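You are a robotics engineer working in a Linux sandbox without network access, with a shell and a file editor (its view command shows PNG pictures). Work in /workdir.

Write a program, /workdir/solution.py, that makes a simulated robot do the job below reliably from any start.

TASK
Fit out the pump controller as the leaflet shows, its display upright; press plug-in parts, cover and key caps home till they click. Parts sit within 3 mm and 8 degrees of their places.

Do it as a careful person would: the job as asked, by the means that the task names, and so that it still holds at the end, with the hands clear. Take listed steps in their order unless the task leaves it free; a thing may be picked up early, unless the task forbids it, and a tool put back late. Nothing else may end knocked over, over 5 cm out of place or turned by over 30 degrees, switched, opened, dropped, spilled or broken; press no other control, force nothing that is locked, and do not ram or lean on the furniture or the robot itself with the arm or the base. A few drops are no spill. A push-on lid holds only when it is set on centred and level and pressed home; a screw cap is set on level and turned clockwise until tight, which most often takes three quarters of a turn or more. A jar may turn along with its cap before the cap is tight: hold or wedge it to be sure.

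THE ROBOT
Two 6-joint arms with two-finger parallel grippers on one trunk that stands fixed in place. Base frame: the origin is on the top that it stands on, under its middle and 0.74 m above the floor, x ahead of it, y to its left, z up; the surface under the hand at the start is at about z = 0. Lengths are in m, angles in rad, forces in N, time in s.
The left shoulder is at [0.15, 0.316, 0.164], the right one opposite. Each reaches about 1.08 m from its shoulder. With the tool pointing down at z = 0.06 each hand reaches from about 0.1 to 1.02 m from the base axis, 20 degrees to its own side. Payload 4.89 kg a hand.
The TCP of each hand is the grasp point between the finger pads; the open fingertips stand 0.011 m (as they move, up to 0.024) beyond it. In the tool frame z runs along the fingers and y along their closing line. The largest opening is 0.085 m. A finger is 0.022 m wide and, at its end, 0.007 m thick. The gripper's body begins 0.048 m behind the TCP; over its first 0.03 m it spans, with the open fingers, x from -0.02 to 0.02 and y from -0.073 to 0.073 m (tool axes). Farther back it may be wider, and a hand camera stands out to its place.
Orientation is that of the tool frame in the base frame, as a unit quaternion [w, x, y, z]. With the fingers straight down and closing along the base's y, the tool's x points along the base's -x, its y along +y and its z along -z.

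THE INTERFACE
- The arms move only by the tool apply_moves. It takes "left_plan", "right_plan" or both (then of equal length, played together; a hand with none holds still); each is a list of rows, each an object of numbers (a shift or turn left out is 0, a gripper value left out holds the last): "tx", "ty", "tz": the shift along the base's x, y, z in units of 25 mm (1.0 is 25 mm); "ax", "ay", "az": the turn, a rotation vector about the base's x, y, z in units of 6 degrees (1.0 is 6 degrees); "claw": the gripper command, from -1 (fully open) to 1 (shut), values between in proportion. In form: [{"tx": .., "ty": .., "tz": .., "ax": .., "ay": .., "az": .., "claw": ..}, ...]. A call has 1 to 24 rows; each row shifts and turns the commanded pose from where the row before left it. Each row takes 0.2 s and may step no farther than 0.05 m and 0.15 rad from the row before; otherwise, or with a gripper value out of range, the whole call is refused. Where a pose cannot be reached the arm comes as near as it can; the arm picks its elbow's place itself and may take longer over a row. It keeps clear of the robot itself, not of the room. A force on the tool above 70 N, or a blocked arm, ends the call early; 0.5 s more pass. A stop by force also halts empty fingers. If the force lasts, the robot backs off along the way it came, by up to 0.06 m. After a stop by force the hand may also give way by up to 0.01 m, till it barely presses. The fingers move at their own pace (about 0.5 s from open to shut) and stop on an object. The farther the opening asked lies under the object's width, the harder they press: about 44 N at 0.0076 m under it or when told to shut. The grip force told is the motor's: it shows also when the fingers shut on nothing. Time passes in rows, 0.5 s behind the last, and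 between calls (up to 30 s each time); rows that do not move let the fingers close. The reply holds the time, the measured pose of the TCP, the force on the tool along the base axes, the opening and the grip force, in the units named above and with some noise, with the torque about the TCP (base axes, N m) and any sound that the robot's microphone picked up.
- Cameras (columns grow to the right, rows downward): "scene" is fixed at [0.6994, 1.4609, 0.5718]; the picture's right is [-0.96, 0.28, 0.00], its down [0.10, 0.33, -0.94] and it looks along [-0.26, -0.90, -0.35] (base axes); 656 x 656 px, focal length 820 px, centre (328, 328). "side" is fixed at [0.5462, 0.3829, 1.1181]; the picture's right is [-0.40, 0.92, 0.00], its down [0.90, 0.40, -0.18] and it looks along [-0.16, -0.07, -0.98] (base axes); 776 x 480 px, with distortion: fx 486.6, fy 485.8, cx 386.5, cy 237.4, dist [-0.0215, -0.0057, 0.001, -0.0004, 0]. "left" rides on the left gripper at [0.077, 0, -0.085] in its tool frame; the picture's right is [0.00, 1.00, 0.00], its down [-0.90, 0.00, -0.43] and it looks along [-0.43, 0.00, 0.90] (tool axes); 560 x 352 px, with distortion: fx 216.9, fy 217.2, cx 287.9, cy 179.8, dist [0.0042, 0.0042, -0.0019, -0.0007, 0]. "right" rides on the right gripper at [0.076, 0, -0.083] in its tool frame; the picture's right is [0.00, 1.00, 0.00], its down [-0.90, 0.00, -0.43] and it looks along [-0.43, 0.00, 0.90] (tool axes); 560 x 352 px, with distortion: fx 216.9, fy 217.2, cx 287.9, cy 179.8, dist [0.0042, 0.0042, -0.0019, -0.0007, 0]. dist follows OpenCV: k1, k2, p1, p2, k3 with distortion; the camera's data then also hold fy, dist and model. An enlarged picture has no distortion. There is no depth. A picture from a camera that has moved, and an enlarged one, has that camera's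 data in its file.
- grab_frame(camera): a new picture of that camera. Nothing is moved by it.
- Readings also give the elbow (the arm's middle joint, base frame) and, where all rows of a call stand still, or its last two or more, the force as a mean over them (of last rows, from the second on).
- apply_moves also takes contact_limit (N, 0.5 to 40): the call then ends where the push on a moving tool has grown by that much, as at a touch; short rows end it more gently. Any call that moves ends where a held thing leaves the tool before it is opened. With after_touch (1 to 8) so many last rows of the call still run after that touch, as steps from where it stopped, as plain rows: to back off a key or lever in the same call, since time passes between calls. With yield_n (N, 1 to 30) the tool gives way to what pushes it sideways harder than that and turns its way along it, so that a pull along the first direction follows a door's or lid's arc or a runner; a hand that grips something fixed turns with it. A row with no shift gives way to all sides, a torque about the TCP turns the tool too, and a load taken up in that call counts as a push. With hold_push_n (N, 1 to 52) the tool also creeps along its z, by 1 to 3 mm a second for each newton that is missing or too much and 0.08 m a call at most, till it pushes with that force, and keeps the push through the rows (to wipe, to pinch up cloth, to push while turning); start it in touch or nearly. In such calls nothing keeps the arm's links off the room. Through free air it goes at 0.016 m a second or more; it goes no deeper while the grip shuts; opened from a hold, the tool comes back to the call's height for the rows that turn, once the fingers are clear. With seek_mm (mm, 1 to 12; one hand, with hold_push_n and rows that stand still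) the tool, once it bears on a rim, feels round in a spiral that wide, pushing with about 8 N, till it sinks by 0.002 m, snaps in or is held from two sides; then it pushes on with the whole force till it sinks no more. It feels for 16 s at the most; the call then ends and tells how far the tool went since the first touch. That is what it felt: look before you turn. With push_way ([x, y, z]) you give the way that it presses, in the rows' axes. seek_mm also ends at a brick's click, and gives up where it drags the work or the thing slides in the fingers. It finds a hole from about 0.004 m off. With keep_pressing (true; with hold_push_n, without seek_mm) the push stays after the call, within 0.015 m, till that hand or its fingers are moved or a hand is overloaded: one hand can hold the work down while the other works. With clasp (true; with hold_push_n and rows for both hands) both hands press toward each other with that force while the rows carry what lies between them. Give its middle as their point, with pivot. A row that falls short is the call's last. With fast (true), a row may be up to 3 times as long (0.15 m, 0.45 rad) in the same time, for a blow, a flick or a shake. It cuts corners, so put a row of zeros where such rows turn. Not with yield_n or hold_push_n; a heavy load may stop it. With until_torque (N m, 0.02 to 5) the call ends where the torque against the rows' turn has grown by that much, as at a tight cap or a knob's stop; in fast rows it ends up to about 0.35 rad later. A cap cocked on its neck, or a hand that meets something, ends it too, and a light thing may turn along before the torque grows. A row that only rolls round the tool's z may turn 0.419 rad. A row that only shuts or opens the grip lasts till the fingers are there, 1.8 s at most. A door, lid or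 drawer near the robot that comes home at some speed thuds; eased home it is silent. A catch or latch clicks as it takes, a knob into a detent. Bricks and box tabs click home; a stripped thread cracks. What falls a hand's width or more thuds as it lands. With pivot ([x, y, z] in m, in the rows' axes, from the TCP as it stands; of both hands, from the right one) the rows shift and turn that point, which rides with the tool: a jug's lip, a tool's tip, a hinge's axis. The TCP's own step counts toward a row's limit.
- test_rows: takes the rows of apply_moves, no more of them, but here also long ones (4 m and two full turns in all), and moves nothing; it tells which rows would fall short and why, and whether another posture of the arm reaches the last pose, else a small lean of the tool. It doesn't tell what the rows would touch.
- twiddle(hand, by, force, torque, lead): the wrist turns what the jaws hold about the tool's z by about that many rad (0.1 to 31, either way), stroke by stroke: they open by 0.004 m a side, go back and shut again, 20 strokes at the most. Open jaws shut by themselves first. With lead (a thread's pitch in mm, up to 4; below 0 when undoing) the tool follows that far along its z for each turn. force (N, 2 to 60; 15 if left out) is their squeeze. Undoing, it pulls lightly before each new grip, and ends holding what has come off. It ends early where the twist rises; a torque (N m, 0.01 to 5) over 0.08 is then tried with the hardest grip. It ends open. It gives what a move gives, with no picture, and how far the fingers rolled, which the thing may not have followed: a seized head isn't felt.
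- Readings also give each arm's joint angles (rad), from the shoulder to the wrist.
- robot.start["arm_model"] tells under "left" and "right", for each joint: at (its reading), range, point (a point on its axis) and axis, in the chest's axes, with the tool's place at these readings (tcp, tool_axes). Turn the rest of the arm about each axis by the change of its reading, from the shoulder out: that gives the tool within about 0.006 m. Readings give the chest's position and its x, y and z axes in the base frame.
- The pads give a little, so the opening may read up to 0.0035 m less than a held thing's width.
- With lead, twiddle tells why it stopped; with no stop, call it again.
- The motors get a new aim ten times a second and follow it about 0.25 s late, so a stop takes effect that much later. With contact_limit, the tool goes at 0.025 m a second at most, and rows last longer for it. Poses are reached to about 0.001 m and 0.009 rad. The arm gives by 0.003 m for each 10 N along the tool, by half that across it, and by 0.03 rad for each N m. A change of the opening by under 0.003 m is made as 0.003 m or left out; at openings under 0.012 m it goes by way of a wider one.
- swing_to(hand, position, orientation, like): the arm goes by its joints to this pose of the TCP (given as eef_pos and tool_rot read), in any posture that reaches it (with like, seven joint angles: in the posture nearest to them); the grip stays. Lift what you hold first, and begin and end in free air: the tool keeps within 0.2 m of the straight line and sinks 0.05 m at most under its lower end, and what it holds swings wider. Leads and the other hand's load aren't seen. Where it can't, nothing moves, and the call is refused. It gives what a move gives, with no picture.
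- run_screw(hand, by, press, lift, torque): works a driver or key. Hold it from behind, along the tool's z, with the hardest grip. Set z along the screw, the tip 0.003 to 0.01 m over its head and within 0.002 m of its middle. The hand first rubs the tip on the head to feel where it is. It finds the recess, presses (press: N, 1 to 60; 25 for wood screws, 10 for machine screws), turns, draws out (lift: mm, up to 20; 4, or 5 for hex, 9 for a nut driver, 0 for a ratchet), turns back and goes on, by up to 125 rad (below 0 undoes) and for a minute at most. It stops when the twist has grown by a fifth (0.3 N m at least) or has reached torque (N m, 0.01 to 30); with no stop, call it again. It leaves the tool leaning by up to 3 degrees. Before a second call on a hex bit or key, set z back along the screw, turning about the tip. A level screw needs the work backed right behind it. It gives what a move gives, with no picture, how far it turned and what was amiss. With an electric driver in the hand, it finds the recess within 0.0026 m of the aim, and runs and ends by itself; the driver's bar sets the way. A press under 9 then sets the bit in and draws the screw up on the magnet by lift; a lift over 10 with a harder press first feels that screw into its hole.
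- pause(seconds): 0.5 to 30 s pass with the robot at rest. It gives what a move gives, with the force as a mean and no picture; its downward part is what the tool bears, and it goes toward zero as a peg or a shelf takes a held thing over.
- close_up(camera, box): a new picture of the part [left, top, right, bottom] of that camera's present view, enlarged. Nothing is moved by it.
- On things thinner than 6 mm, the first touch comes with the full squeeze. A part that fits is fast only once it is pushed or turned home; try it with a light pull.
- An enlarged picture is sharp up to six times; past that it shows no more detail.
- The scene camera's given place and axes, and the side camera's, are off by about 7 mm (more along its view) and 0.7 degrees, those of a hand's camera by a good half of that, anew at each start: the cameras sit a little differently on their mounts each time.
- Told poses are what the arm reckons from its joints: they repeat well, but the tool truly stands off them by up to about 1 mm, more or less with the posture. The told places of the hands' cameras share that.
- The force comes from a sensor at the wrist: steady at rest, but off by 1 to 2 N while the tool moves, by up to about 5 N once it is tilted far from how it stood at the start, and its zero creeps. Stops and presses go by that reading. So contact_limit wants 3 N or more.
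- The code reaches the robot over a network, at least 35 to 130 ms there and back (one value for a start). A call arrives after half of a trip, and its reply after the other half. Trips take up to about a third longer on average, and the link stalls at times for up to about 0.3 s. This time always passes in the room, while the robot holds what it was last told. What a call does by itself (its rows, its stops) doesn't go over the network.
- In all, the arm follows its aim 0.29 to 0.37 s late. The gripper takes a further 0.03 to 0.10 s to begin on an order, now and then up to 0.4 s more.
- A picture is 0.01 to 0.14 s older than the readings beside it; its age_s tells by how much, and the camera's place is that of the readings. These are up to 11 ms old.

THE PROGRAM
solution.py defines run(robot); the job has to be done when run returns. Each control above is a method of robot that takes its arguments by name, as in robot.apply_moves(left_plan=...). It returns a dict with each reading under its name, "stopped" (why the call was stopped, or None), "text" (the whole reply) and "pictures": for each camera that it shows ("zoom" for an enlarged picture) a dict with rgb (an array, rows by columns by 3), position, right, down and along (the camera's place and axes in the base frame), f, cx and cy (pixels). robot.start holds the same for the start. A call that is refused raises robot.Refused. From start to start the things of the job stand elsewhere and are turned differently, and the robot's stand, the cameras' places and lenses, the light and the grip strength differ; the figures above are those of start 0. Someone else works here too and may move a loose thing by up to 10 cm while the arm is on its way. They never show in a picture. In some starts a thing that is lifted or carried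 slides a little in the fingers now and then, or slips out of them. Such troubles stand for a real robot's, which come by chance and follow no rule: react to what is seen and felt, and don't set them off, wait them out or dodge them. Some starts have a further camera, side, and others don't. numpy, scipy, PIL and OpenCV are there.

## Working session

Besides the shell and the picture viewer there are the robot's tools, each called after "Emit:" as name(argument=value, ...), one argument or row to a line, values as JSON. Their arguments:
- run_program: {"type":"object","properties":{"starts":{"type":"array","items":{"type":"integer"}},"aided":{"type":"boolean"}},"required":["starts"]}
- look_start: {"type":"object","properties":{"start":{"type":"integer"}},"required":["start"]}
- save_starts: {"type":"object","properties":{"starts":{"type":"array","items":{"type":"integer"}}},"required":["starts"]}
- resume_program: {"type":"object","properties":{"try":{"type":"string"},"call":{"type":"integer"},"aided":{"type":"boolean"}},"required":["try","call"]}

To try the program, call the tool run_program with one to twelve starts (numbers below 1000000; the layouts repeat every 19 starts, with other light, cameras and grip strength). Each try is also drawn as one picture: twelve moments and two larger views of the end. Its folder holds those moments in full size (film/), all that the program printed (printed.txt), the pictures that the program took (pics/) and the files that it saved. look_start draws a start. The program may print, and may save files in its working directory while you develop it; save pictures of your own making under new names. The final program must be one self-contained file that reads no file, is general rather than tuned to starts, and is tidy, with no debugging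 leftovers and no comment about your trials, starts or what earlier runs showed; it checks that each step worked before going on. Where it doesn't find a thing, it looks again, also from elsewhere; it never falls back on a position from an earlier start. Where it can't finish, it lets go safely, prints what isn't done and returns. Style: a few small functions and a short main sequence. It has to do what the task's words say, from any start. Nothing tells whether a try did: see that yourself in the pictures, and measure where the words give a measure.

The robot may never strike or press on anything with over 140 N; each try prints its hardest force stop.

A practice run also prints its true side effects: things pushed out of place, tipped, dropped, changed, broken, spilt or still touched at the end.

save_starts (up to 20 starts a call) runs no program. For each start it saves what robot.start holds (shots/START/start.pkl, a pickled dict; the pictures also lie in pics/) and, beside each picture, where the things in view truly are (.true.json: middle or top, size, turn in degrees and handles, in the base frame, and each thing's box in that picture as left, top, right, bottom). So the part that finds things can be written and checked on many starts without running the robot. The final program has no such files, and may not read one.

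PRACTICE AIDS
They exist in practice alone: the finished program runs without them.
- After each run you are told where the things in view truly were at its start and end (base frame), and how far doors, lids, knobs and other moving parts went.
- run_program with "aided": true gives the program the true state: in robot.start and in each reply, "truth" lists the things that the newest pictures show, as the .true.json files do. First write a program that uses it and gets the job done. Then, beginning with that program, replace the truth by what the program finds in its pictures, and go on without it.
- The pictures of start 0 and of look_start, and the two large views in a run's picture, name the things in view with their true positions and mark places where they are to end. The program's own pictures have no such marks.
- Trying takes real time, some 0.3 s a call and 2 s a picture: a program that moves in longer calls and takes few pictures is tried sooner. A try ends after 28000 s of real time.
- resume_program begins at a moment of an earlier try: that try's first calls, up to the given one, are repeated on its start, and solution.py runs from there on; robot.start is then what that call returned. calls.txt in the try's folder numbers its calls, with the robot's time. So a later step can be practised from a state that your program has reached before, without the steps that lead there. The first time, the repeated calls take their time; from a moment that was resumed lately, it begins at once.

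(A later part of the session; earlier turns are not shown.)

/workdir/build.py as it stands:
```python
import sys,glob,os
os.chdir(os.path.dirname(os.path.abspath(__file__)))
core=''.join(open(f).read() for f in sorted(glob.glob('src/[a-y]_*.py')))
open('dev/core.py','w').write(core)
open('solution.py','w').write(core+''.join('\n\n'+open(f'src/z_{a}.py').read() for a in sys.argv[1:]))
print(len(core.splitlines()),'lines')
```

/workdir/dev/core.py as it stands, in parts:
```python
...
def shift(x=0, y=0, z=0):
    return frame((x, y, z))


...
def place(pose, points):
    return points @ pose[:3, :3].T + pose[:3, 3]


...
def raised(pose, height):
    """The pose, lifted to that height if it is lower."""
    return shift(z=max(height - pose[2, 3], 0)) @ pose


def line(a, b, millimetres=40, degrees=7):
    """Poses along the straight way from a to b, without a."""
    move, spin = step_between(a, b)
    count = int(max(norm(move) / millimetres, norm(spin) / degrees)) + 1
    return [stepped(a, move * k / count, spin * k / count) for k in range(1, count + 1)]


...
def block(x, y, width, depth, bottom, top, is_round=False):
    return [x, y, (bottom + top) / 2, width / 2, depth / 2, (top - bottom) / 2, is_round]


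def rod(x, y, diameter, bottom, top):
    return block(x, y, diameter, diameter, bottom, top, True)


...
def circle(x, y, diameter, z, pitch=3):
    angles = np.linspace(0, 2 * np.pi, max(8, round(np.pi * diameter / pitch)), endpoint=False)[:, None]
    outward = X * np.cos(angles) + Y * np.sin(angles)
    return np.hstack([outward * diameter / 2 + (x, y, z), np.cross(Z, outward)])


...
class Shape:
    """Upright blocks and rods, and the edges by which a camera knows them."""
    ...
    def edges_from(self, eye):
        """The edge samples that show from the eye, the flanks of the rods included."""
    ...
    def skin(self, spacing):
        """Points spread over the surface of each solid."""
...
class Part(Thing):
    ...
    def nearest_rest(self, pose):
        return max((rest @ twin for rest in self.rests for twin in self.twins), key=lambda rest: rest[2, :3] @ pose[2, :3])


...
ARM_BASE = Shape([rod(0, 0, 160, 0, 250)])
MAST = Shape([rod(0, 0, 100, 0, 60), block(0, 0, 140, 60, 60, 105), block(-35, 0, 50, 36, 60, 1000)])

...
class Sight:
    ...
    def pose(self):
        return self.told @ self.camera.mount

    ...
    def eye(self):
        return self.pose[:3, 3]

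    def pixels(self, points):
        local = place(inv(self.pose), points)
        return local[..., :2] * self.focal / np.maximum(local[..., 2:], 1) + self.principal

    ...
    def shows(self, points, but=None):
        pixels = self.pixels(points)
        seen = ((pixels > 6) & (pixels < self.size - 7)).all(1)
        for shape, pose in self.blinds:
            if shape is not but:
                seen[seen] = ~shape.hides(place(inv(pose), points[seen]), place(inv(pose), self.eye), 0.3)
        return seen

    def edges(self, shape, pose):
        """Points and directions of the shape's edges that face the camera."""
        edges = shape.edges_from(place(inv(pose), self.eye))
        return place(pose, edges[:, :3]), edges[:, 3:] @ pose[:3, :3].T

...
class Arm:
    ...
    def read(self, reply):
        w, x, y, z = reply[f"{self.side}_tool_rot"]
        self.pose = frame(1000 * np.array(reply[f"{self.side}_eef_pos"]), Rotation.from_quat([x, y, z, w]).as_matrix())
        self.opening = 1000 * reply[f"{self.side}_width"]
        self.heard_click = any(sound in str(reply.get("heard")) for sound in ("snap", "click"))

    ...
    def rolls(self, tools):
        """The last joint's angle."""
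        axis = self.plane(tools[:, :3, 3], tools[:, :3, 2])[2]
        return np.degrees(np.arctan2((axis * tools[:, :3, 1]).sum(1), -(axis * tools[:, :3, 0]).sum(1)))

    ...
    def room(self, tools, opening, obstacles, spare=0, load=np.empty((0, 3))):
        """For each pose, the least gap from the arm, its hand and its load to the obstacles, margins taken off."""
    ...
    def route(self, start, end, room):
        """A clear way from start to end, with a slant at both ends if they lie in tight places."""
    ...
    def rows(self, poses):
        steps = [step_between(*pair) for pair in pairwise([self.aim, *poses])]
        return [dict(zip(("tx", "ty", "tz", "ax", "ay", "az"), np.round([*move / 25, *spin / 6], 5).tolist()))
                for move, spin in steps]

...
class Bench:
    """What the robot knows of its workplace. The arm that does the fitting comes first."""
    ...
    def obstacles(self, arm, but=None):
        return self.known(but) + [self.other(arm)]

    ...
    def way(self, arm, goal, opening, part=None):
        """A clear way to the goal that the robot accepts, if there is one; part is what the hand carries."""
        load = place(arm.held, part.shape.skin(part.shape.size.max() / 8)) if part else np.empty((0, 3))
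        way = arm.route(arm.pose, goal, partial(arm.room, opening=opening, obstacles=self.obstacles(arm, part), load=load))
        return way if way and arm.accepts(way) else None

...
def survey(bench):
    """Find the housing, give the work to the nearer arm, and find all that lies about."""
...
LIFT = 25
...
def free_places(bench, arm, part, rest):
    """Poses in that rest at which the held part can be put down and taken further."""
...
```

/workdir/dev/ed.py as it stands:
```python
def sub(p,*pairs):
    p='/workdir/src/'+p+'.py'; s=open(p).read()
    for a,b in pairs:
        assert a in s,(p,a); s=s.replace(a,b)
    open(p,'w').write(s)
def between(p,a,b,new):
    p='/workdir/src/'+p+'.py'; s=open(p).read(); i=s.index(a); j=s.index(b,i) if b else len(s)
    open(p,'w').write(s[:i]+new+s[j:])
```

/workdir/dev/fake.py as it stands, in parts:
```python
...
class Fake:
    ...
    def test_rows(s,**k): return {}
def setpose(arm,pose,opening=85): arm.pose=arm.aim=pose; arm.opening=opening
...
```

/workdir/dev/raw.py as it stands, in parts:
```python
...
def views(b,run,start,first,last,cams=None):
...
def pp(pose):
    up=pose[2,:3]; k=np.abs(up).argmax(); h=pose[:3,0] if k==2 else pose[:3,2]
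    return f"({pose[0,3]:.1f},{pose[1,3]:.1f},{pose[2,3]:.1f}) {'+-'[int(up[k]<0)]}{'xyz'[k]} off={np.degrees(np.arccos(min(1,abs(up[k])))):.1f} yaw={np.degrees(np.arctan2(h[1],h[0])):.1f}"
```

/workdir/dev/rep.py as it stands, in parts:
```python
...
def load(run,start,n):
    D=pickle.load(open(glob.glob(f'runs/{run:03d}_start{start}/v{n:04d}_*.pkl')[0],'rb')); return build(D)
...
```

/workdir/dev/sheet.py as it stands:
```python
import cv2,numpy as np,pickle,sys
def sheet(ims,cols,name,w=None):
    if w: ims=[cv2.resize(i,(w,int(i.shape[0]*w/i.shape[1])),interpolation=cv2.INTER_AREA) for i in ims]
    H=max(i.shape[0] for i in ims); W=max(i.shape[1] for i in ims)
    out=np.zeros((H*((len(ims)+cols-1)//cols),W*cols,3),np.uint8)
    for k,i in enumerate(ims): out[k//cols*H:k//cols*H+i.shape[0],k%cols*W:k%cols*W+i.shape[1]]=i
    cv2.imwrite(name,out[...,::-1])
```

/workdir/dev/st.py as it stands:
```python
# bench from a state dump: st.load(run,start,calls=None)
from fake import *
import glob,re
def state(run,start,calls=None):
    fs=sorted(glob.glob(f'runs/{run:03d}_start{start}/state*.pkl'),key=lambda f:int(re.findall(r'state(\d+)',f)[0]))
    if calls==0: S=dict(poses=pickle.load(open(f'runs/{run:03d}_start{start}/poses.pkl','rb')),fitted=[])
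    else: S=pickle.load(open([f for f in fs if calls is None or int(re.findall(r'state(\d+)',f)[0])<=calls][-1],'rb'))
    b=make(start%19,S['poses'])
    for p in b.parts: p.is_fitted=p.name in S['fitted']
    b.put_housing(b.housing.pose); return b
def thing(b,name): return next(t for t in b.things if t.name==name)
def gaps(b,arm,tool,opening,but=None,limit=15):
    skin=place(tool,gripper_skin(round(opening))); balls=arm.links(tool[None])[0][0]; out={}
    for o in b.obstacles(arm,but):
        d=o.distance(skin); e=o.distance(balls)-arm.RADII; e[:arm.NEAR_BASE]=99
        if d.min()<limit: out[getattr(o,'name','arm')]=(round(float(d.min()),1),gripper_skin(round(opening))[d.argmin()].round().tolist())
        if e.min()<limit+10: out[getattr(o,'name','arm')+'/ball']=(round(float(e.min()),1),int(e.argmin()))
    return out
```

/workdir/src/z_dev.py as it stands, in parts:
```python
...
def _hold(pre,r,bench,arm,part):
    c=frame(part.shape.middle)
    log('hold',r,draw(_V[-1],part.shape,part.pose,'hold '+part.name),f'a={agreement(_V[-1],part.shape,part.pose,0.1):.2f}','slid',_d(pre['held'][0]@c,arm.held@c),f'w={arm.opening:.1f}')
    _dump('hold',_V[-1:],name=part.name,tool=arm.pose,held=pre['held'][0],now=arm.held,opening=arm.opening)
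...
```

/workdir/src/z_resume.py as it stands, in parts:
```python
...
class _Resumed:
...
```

View /workdir/v/a.jpg

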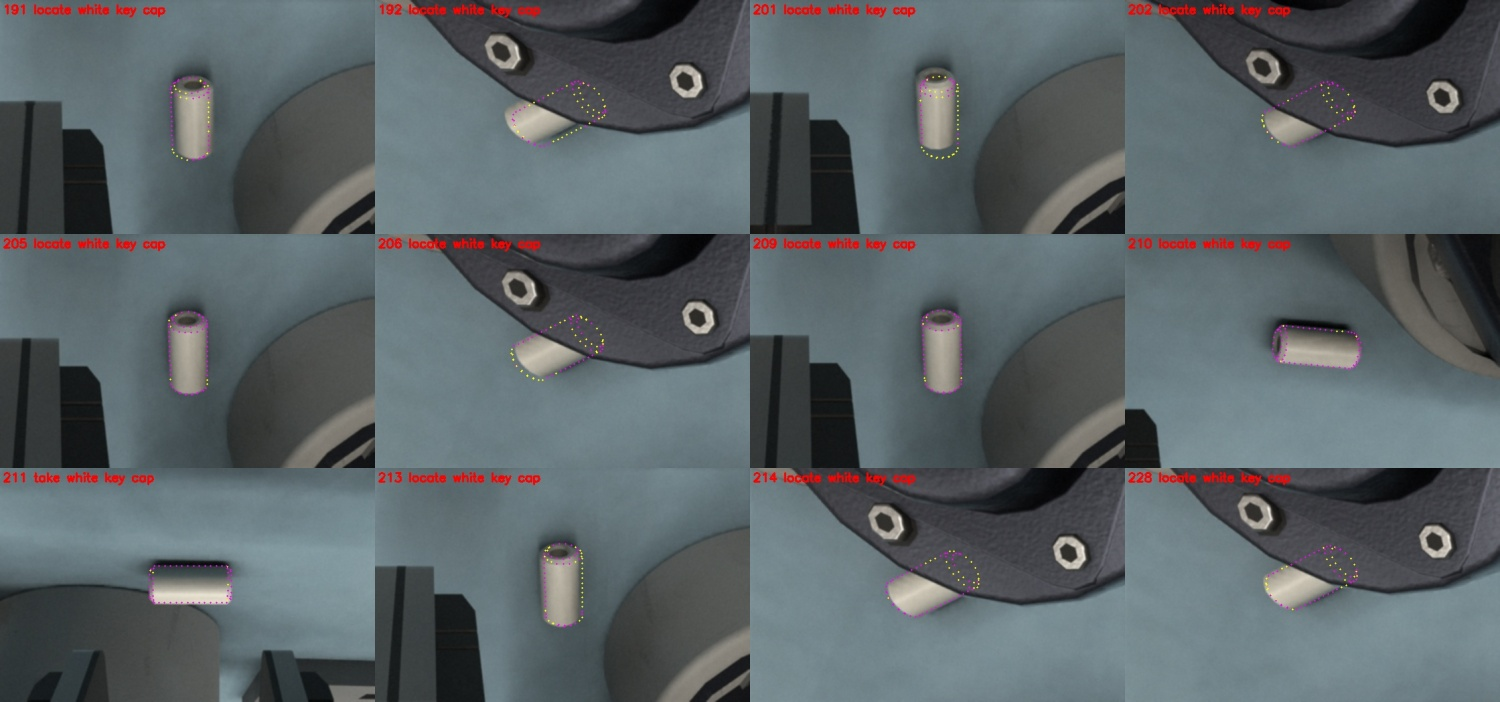

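```bash
cd /workdir && cat > dev/c4.py <<'E'
from raw import *
from rep import load
for n in (192,202,210,232):
    D=load(29,127,n)
    for v in D['views']: print(n,v.eye.round(),v.pose[:3,2].round(2)*100)
b=state(29,127,945); V=views(b,29,127,1000,1400); ims=[]
M=Shape([[*r[:3],*r[3:]] for r in np.column_stack([MAST.centres,MAST.halves,MAST.is_round])],pitch=6)
for v in V:
    if v.focal<230 and v.shows(np.array([[0,60,110.]]))[0]:
        im=np.clip(v.rgb*1.5,0,255).astype(np.uint8)
        for u,w in v.pixels(M.edges[M.edges[:,2]<300,:3]): cv2.circle(im,(int(u),int(w)),1,(255,0,255),-1)
        cv2.putText(im,f'{v.n} {v.eye.round()}',(4,20),0,0.6,(255,0,0),2); ims.append(im)
print(len(ims)); sheet(ims[:6],3,'v/a.jpg',560)
E
python3 dev/c4.py; python3 - <<'E'
import cv2
a=cv2.imread('/workdir/start0/pics/000_scene.png'); b=cv2.imread('/workdir/start0/pics/000_side.png')
import numpy as np
a=cv2.resize(a[100:500,356:656],None,fx=2,fy=2); b=cv2.resize(b[0:200,150:450],None,fx=3,fy=3)
c=np.zeros((800,1500,3),np.uint8); c[:,:600]=a; c[:600,600:]=b; cv2.imwrite('/workdir/v/b.jpg',c)
E
```

```text
192 [ 35. 187. 192.] [-31. -29. -91.]
192 [-141.   -6.  211.] [-19.  38. -91.]
202 [ 35. 186. 191.] [-31. -29. -91.]
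202 [-141.   -8.  210.] [-19.  38. -90.]
210 [ 36. 187. 191.] [-31. -29. -90.]
210 [ 98.  68. 191.] [-35.  25. -90.]
232 [ 35. 187. 192.] [-31. -29. -90.]
232 [-140.   -5.  212.] [-19.  38. -91.]
8
```

View /workdir/v/a.jpg

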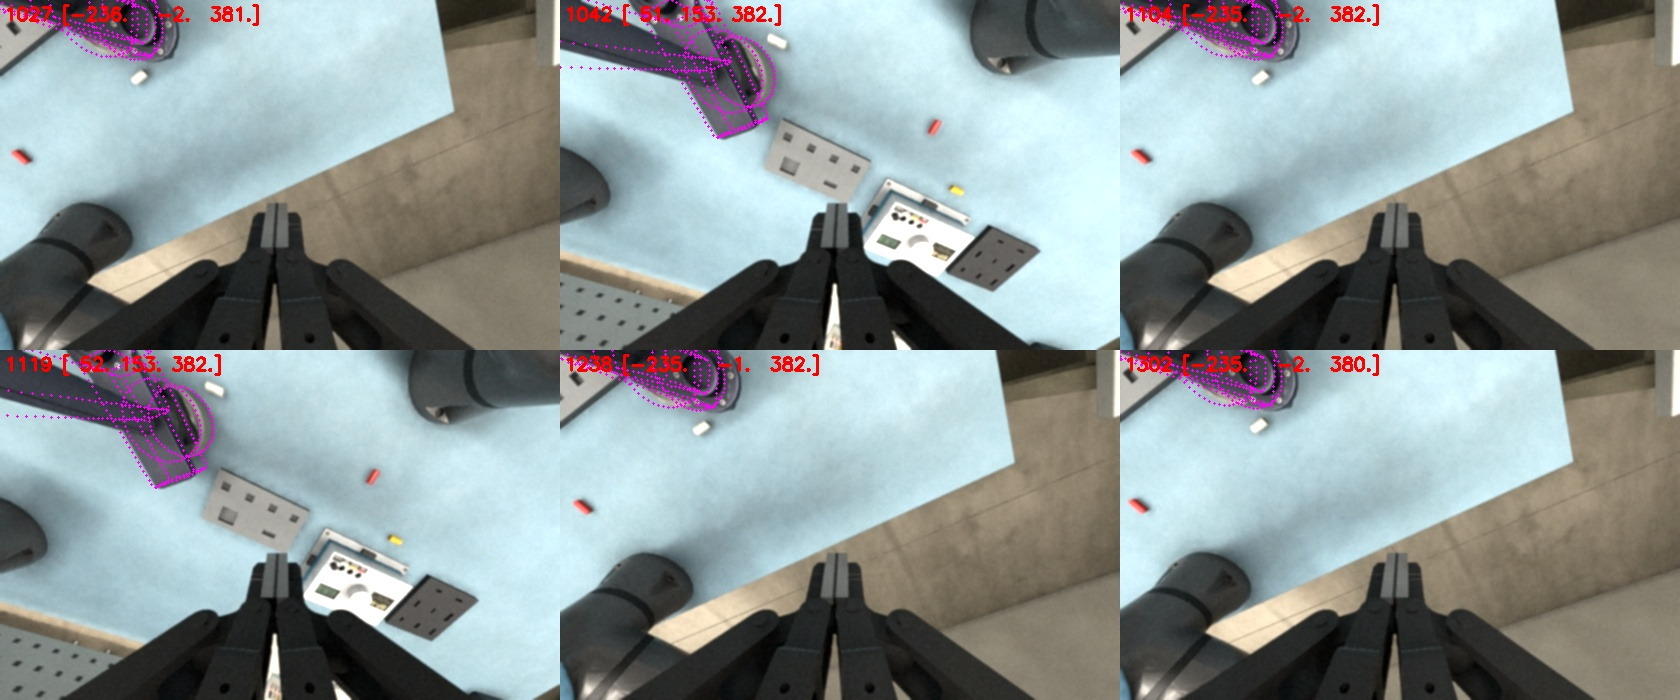

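View /workdir/v/b.jpg

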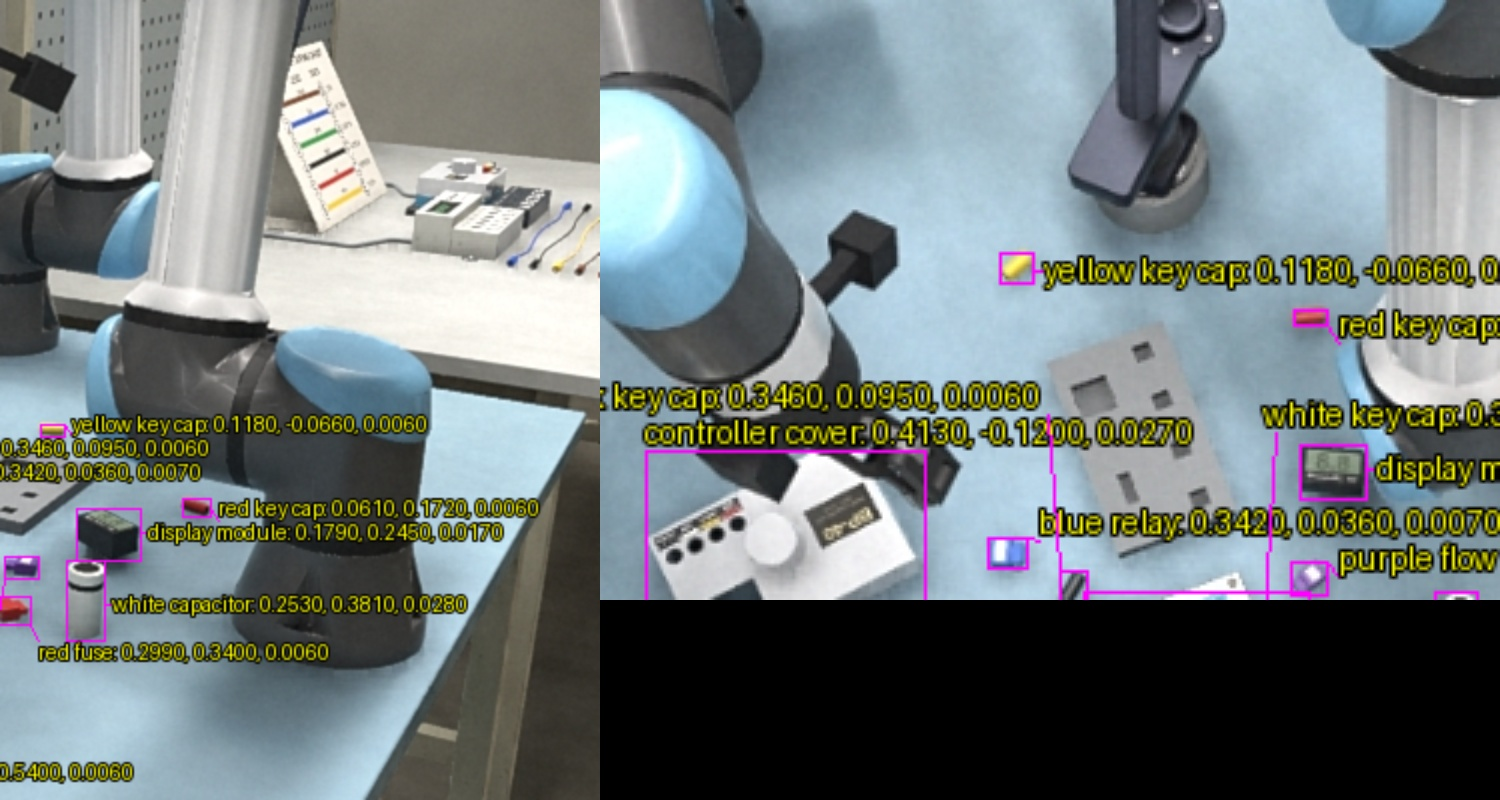

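```bash
cd /workdir && cat > dev/c4.py <<'E'
from raw import *
from rep import load
b=state(29,127,945); V=views(b,29,127,1000,1430); ims=[]
M=Shape([rod(0,0,100,0,60),block(0,0,140,60,60,105),block(-35,0,50,36,60,300),rod(-76,0,76,90,110)],pitch=4)
def ov(v,k=2):
    c=v.pixels(np.array([-40,0,90.])); x0,y0=np.clip((c-[140,88]).astype(int),0,v.size-[280,176])
    im=cv2.resize(np.clip(v.rgb[y0:y0+176,x0:x0+280]*1.8,0,255).astype(np.uint8),None,fx=k,fy=k,interpolation=cv2.INTER_CUBIC)
    for u,w in (v.pixels(M.edges_from(v.eye)[:,:3])-[x0,y0])*k: cv2.circle(im,(int(u),int(w)),1,(255,0,255),-1)
    cv2.putText(im,f'{v.eye.round()}',(4,20),0,0.6,(255,0,0),2); return im
seen=[]
for v in V:
    px=v.pixels(np.array([-70,0,100.]))
    if v.focal<230 and (px>0).all() and (px<v.size).all() and all(norm(v.eye-e)>30 for e in seen): seen.append(v.eye); ims.append(ov(v))
v=load(29,127,192)['views'][1]; im=np.clip(v.rgb*1.8,0,255).astype(np.uint8)
for u,w in v.pixels(M.edges_from(v.eye)[:,:3]): cv2.circle(im,(int(u),int(w)),2,(255,0,255),-1)
print(len(ims)); sheet(ims[:8]+[im],3,'v/a.jpg',500)
E
python3 dev/c4.py
```

```text
4
```

View /workdir/v/a.jpg

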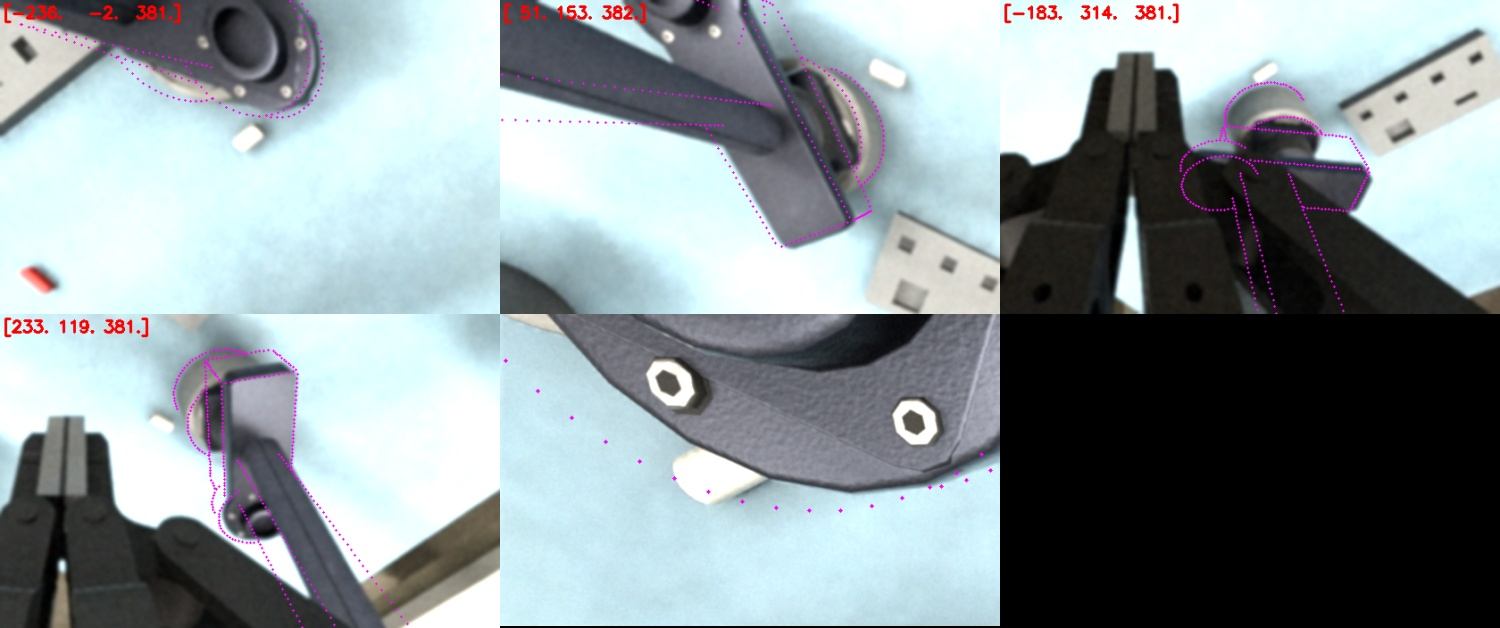

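```bash
cd /workdir && python3 - <<'E'
import sys; sys.path.insert(0,'dev')
from ed import *
sub('b_things',('MAST = Shape([rod(0, 0, 100, 0, 60), block(0, 0, 140, 60, 60, 105), block(-35, 0, 50, 36, 60, 1000)])',
'MAST = Shape([rod(0, 0, 100, 0, 60), block(0, 0, 140, 60, 60, 105), rod(-76, 0, 76, 90, 110), block(-35, 0, 50, 36, 60, 1000)])'))
E
python3 build.py dev; cat > dev/c5.py <<'E'
from raw import *
b=state(29,127,945); a=b.arms[0]; part=thing(b,'white key cap')
for n in (212,230,234):
    D=pickle.load(open(f'runs/029_start127/v{n:04d}_hold.pkl','rb')); setpose(a,D['tool'],D['opening']); a.held=D['now']; part.pose=a.pose@a.held
    load=place(a.held,part.shape.skin(3)); room=partial(a.room,opening=a.opening,obstacles=b.obstacles(a,part),load=load)
    print(n,pp(a.pose),'point',a.pose[:3,2].round(2)*100,'roll',a.rolls(a.pose[None]),'room',room([a.pose]),'up',room(line(a.pose,raised(a.pose,260),20)).round(), 'spare',room([raised(a.pose,h) for h in (110,140,180,260,380)],spare=12).round())
    print(why(b,a,a.pose,a.opening,part),gaps(b,a,raised(a.pose,110),a.opening,part,30))
    for pose in islice(free_places(b,a,part,part.nearest_rest(part.pose)),0,12,4):
        t=time.time(); w=b.way(a,shift(z=LIFT)@pose@inv(a.held),a.opening,part); print('  ',pp(pose),w and len(w),round(time.time()-t,1))
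        if w: print(np.array([p[:3,3] for p in w]).round().astype(int).tolist())
E
python3 dev/c5.py; grep -n "test_rows" runs/029_start127/calls.txt | sed -n '1p'; python3 - <<'E'
print(open('/workdir/runs/029_start127/calls.txt').read().splitlines()[1101:1104])
E
```

```text
1552 lines
212 (-32.6,80.7,53.0) -z off=40.9 yaw=138.9 point [ 48. -44. -76.] roll [-58.2] room [-2.8] up [-1.  8. 18. 20. 20. 20. 20. 20. 20. 20. 20.] spare [ 8. 15. 15. 15. 15.]
({'mast': -2.8}, np.float64(28.3)) {'mast': (19.6, [-11.0, -20.0, 24.0])}
   (298.9,27.5,6.0) +x off=15.0 yaw=-60.0 None 3.7
   (282.1,-11.9,6.0) +x off=15.0 yaw=-0.0 55 3.6
[[-53, 115, 75], [-73, 150, 96], [-93, 185, 118], [-98, 193, 123], [-73, 178, 123], [-47, 165, 123], [-20, 156, 123], [8, 149, 123], [37, 145, 123], [58, 130, 122], [81, 116, 120], [106, 104, 119], [133, 95, 118], [162, 87, 116], [193, 83, 115], [224, 81, 114], [257, 82, 113], [290, 86, 111], [324, 94, 110], [327, 90, 110], [330, 87, 111], [332, 83, 111], [335, 80, 112], [338, 77, 112], [341, 73, 113], [344, 70, 113], [346, 66, 113], [349, 63, 114], [352, 59, 114], [355, 56, 115], [358, 52, 115], [360, 49, 116], [363, 46, 116], [366, 42, 117], [369, 39, 117], [371, 35, 117], [374, 32, 118], [377, 28, 118], [380, 25, 119], [383, 21, 119], [385, 18, 120], [388, 15, 120], [391, 11, 120], [360, -12, 120], [327, -33, 120], [292, -52, 120], [257, -68, 120], [220, -81, 120], [182, -92, 120], [182, -92, 120], [182, -92, 120], [217, -72, 99], [252, -52, 77], [286, -32, 56], [295, -27, 50]]
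   (291.4,-51.4,6.0) +x off=15.0 yaw=120.0 39 4.1
[[-53, 115, 75], [-73, 150, 96], [-93, 185, 118], [-98, 193, 123], [-73, 178, 123], [-47, 165, 123], [-20, 156, 123], [8, 149, 123], [37, 145, 123], [48, 127, 123], [60, 109, 123], [74, 92, 123], [90, 75, 122], [107, 59, 122], [125, 44, 122], [145, 30, 122], [165, 17, 122], [188, 6, 122], [211, -5, 122], [235, -15, 121], [261, -23, 121], [287, -29, 121], [315, -35, 121], [343, -38, 121], [372, -40, 121], [402, -41, 121], [432, -40, 120], [402, -62, 120], [370, -83, 120], [337, -102, 120], [303, -119, 120], [268, -133, 120], [233, -146, 120], [233, -146, 120], [233, -146, 120], [253, -111, 99], [273, -76, 77], [293, -42, 56], [298, -33, 50]]
230 (-34.7,81.9,51.8) -z off=43.9 yaw=-42.4 point [ 51. -47. -72.] roll [121.3] room [1.6] up [2. 6. 6. 6. 6. 6. 6. 6. 6. 6. 6.] spare [6. 6. 6. 6. 6.]
({'mast': 1.6}, np.float64(27.8)) {'mast': (20.5, [11.0, 20.0, 24.0]), 'mast/ball': (16.5, 18)}
   (311.9,27.5,6.0) +x off=0.0 yaw=-120.0 None 7.8
   (283.9,-5.4,6.0) +x off=0.0 yaw=-30.0 None 5.8
   (324.4,7.7,6.0) +x off=0.0 yaw=-0.0 None 5.3
234 (-31.4,79.8,53.1) -z off=35.2 yaw=-44.1 point [ 41. -40. -82.] roll [127.] room [-5.7] up [-3.  7. 17. 19. 19. 19. 19. 19. 19. 19. 19.] spare [ 8. 13. 13. 13. 13.]
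({'mast': -5.7}, np.float64(28.1)) {'mast': (19.5, [11.0, 20.0, 24.0]), 'mast/ball': (33.5, 18)}
   (311.9,27.5,6.0) -y off=0.0 yaw=-120.0 59 3.8
[[-31, 120, 75], [-31, 160, 96], [-31, 200, 118], [-31, 210, 123], [-27, 200, 123], [-21, 191, 122], [-15, 181, 122], [-9, 172, 121], [-2, 163, 121], [6, 154, 120], [14, 145, 120], [23, 137, 119], [32, 129, 119], [42, 121, 118], [52, 113, 118], [63, 106, 117], [74, 99, 117], [86, 93, 116], [98, 87, 116], [111, 82, 115], [124, 77, 115], [137, 72, 114], [151, 68, 114], [165, 65, 113], [180, 62, 113], [195, 60, 112], [210, 58, 112], [225, 57, 111], [241, 57, 111], [257, 57, 110], [273, 58, 110], [277, 52, 111], [281, 45, 111], [285, 38, 112], [289, 31, 112], [293, 24, 113], [297, 18, 113], [301, 11, 114], [305, 4, 115], [309, -3, 115], [313, -9, 116], [317, -16, 116], [321, -23, 117], [325, -30, 117], [329, -37, 118], [333, -43, 118], [337, -50, 119], [341, -57, 120], [345, -64, 120], [349, -70, 121], [353, -77, 121], [357, -84, 122], [361, -91, 122], [361, -91, 122], [361, -91, 122], [341, -56, 101], [321, -21, 79], [301, 13, 58], [296, 22, 52]]
   (283.9,-5.4,6.0) -y off=0.0 yaw=-30.0 49 3.1
[[-31, 120, 75], [-31, 160, 96], [-31, 200, 118], [-31, 210, 123], [-26, 200, 123], [-19, 190, 122], [-12, 181, 122], [-5, 172, 121], [4, 163, 121], [13, 154, 120], [22, 146, 120], [32, 138, 119], [43, 130, 119], [54, 123, 118], [66, 116, 118], [78, 110, 117], [91, 104, 117], [104, 98, 117], [117, 94, 116], [132, 90, 116], [146, 86, 115], [161, 83, 115], [176, 81, 114], [192, 79, 114], [208, 78, 113], [224, 78, 113], [240, 79, 112], [257, 80, 112], [273, 82, 111], [290, 85, 111], [307, 89, 110], [324, 94, 110], [321, 73, 111], [317, 52, 112], [311, 31, 113], [305, 10, 115], [297, -11, 116], [288, -32, 117], [278, -53, 118], [266, -73, 119],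 [253, -94, 120], [240, -114, 121], [225, -134, 122], [225, -134, 122], [225, -134, 122], [245, -99, 101], [265, -65, 79], [285, -30, 58], [290, -21, 52]]
   (363.9,16.1,6.0) -y off=0.0 yaw=-60.0 53 3.4
[[-31, 120, 75], [-31, 160, 96], [-31, 200, 118], [-31, 210, 123], [-26, 200, 123], [-19, 190, 122], [-12, 181, 122], [-5, 172, 121], [4, 163, 121], [13, 154, 120], [22, 146, 120], [32, 138, 119], [43, 130, 119], [54, 123, 118], [66, 116, 118], [78, 110, 117], [91, 104, 117], [104, 98, 117], [117, 94, 116], [132, 90, 116], [146, 86, 115], [161, 83, 115], [176, 81, 114], [192, 79, 114], [208, 78, 113], [224, 78, 113], [240, 79, 112], [257, 80, 112], [273, 82, 111], [290, 85, 111], [307, 89, 110], [324, 94, 110], [333, 90, 111], [343, 87, 112], [352, 85, 112], [362, 82, 113], [371, 79, 114], [381, 77, 115], [391, 75, 116], [401, 73, 117], [411, 71, 117], [421, 69, 118], [432, 68, 119], [442, 67, 120], [452, 66, 121], [463, 65, 122], [473, 65, 122], [473, 65, 122], [473, 65, 122], [439, 45, 101], [404, 25, 79], [370, 5, 58], [361, 0, 52]]
3:3 2.8 s test_rows
['1102 1780.7 s test_rows', '1103 1784.3 s test_rows', '1104 1787.5 s test_rows']
```

```bash
cd /workdir && for f in runs/02[0249]_start*/log.txt; do n=$(grep -c REFUSED $f); [ $n -gt 0 ] && echo $f $n $(grep REFUSED $f | head -2 | cut -c1-90 | tr '\n' ' '); done; grep -h "put " runs/02[0249]_start*/log.txt | grep -v MISHAP | wc -l
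cat > src/z_probe.py <<'E'
def run(robot):
    bench=Bench(_Resumed(robot)); survey(bench); a=bench.arms[0]; part=a.part
    for k,pose in enumerate(islice(free_places(bench,a,part,part.nearest_rest(part.pose)),0,12,4)):
        load=place(a.held,part.shape.skin(3)); way=a.route(a.pose,shift(z=LIFT)@pose@inv(a.held),partial(a.room,opening=a.opening,obstacles=bench.obstacles(a,part),load=load))
        if not way: continue
        picked=[way[k] for k in np.unique(np.linspace(0,len(way)-1,24).round().astype(int))]
        r=robot.test_rows(left_plan=a.rows(picked)); print(r['text'][:500]); print(np.array([p[:3,3] for p in picked[:12]]).round().astype(int).tolist())
        r=robot.test_rows(left_plan=a.rows(way[:24])); print(r['text'][:300])
E
cat > resume.json <<'E'
{"start":127,"state":"/workdir/runs/029_start127/state945.pkl","hold":"/workdir/runs/029_start127/v0234_hold.pkl"}
E
python3 build.py dev resume probe
```

```text
runs/020_start1/log.txt 1 [2982|2581] REFUSED right (175.9,230.1,300.0) -z off=0.0 yaw=-70.1
runs/020_start15/log.txt 1 [933|684] REFUSED left (237.5,362.0,53.7) -z off=20.0 yaw=-158.9
runs/020_start17/log.txt 2 [968|737] REFUSED left (228.5,284.0,86.9) -z off=0.0 yaw=-179.8 [968|739] REFUSED left (228.5,284.0,86.9) -z off=0.0 yaw=165.2
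runs/022_start21/log.txt 2 [946|704] REFUSED right (177.1,-301.4,70.3) -z off=20.0 yaw=-156.7 [1299|923] REFUSED left (183.7,-326.1,110.0) -z off=0.0 yaw=-110.2
runs/024_start108/log.txt 1 [1445|1005] REFUSED left (293.9,22.2,52.4) -z off=43.8 yaw=-29.6
runs/024_start110/log.txt 1 [839|596] REFUSED left (237.6,362.5,53.7) -z off=20.0 yaw=-158.6
runs/024_start112/log.txt 3 [1020|750] REFUSED left (228.7,283.8,86.9) -z off=0.0 yaw=-179.9 [1020|752] REFUSED left (228.7,283.8,86.9) -z off=0.0 yaw=165.1
runs/029_start127/log.txt 40 [1776|1102] REFUSED left (296.0,21.8,52.5) -z off=35.2 yaw=-30.2 [1776|1103] REFUSED left (341.5,-27.4,52.5) -z off=35.2 yaw=149.8
runs/029_start129/log.txt 1 [777|544] REFUSED left (237.4,362.4,53.7) -z off=20.0 yaw=-158.6
runs/029_start131/log.txt 1 [1094|734] REFUSED left (228.6,283.9,86.9) -z off=0.0 yaw=-180.0
729
1552 lines
```

Emit:
save_starts(
  starts=[127],
)

```text
shots/127: start.pkl, pics/000_scene.true.json, pics/000_right.true.json, pics/000_left.true.json, pics/000_side.true.json
```

Emit:
resume_program(
  try="029_start127",
  call=1101,
)

```text
start 127: the program ran to its end; ended at 1788 s after 7 calls; force stops 0; side effects: ct up is still touched; picture: runs/031_start127/film.png
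truly, at the start (base frame, m): white capacitor middle [0.071, 0.089, 0.028], turned -172.0 degrees; green terminal plug middle [0.35, 0.438, 0.007], turned -168.0 degrees; orange terminal plug middle [0.654, 0.28, 0.007], turned 77.0 degrees; grey terminal plug middle [0.525, 0.142, 0.007], turned -20.0 degrees; black relay middle [0.29, 0.35, 0.007], turned -52.0 degrees; purple flow module middle [0.403, 0.016, 0.006], turned 136.0 degrees; blue relay middle [0.587, 0.522, 0.007], turned -65.0 degrees; red fuse middle [0.206, 0.336, 0.006], turned 89.0 degrees; yellow fuse middle [0.387, 0.399, 0.006], turned 117.0 degrees; display module middle [0.229, 0.245, 0.017], turned -57.0 degrees; controller cover middle [0.294, -0.087, 0.027], turned 148.0 degrees; red key cap middle [0.176, 0.274, 0.006], turned -43.0 degrees; yellow key cap middle [0.314, 0.296, 0.006], turned -134.0 degrees; white key cap middle [-0.023, 0.071, 0.006], turned 49.0 degrees; black key cap middle [0.122, -0.127, 0.006], turned -79.0 degrees; controller leaflet middle [0.659, 0.068, 0.133], turned -131.0 degrees
truly, at the end (base frame, m): white capacitor middle [0.371, 0.194, 0.048], turned 87.0 degrees; green terminal plug middle [0.442, 0.22, 0.036], turned -135.0 degrees; orange terminal plug middle [0.419, 0.243, 0.036], turned 45.0 degrees; grey terminal plug middle [0.397, 0.265, 0.036], turned -135.0 degrees; black relay middle [0.418, 0.198, 0.038], turned -135.0 degrees; purple flow module middle [0.396, 0.219, 0.035], turned 45.0 degrees; blue relay middle [0.374, 0.242, 0.035], turned -135.0 degrees; red fuse middle [0.398, 0.167, 0.033], turned -135.0 degrees; yellow fuse middle [0.345, 0.224, 0.033], turned -135.0 degrees; display module middle [0.351, 0.141, 0.038],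 turned -135.0 degrees; controller cover middle [0.371, 0.195, 0.055], turned -135.0 degrees; red key cap middle [0.176, 0.274, 0.006], turned -43.0 degrees; yellow key cap middle [0.314, 0.296, 0.006], turned -134.0 degrees; white key cap middle [-0.024, 0.071, 0.031], turned 138.0 degrees; black key cap middle [0.294, 0.166, 0.057], turned 13.0 degrees; grey parts holder middle [0.177, 0.057, 0.007], turned -135.0 degrees
left hand would fall short: row 2, 3 (row 2: the arm would meet the robot's body; short by 0.048 m and 0.0 rad; another posture of the arm reaches the last pose)
[[-32, 120, 74], [-32, 210, 122], [-21, 190, 121], [-2, 163, 120], [14, 145, 119], [42, 121, 118], [63, 106, 117], [98, 87, 115], [124, 76, 115], [165, 65, 113], [195, 60, 112], [241, 57, 111]]
left hand would fall short: row 3, 4 (row 3: the arm would meet the robot's body; short by 0.037 m and 0.0 rad; another posture of the arm reaches the last pose)
left hand would fall short: row 2, 3, 4 (row 2: the arm would meet the robot's body; short by 0.037 m and 0.0 rad; another posture of the arm reaches the last pose)
[[-32, 120, 74], [-32, 200, 117], [-26, 200, 122], [-12, 181, 121], [4, 163, 120], [22, 146, 119], [54, 123, 118], [78, 109, 117], [104, 98, 116], [131, 89, 115], [161, 83, 114], [192, 79, 113]]
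left hand would fall short: row 3, 4 (row 3: the arm would meet the robot's body; short by 0.037 m and 0.0 rad; another posture of the arm reaches the last pose)
left hand would fall short: row 2, 3, 4 (row 2: the arm would meet the robot's body; short by 0.037 m and 0.0 rad; another posture of the arm reaches the last pose)
[[-32, 120, 74], [-32, 200, 117], [-26, 200, 122], [-12, 181, 121], [-5, 172, 120], [12, 154, 120], [32, 137, 119], [54, 123, 118], [78, 109, 117], [104, 98, 116], [131, 89, 115], [161, 83, 114]]
left hand would fall short: row 3, 4 (row 3: the arm would meet the robot's body; short by 0.037 m and 0.0 rad; another posture of the arm reaches the last pose)
```

```bash
cd /workdir && ls && wc -l src/* && cat build.py
```

```text
build.py
dev
lst.py
pics
resume.json
runs
shots
solution.py
src
src_bak_c7
start0
v
  185 src/a_geometry.py
  171 src/b_things.py
  238 src/c_vision.py
  224 src/d_arm.py
  300 src/e_bench.py
  434 src/f_job.py
    8 src/z_dbg.py
   89 src/z_dev.py
   14 src/z_drop.py
    8 src/z_only.py
    8 src/z_probe.py
   32 src/z_resume.py
    3 src/z_skip.py
 1714 total
import sys,glob,os
os.chdir(os.path.dirname(os.path.abspath(__file__)))
core=''.join(open(f).read() for f in sorted(glob.glob('src/[a-y]_*.py')))
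open('dev/core.py','w').write(core)
open('solution.py','w').write(core+''.join('\n\n'+open(f'src/z_{a}.py').read() for a in sys.argv[1:]))
print(len(core.splitlines()),'lines')
```

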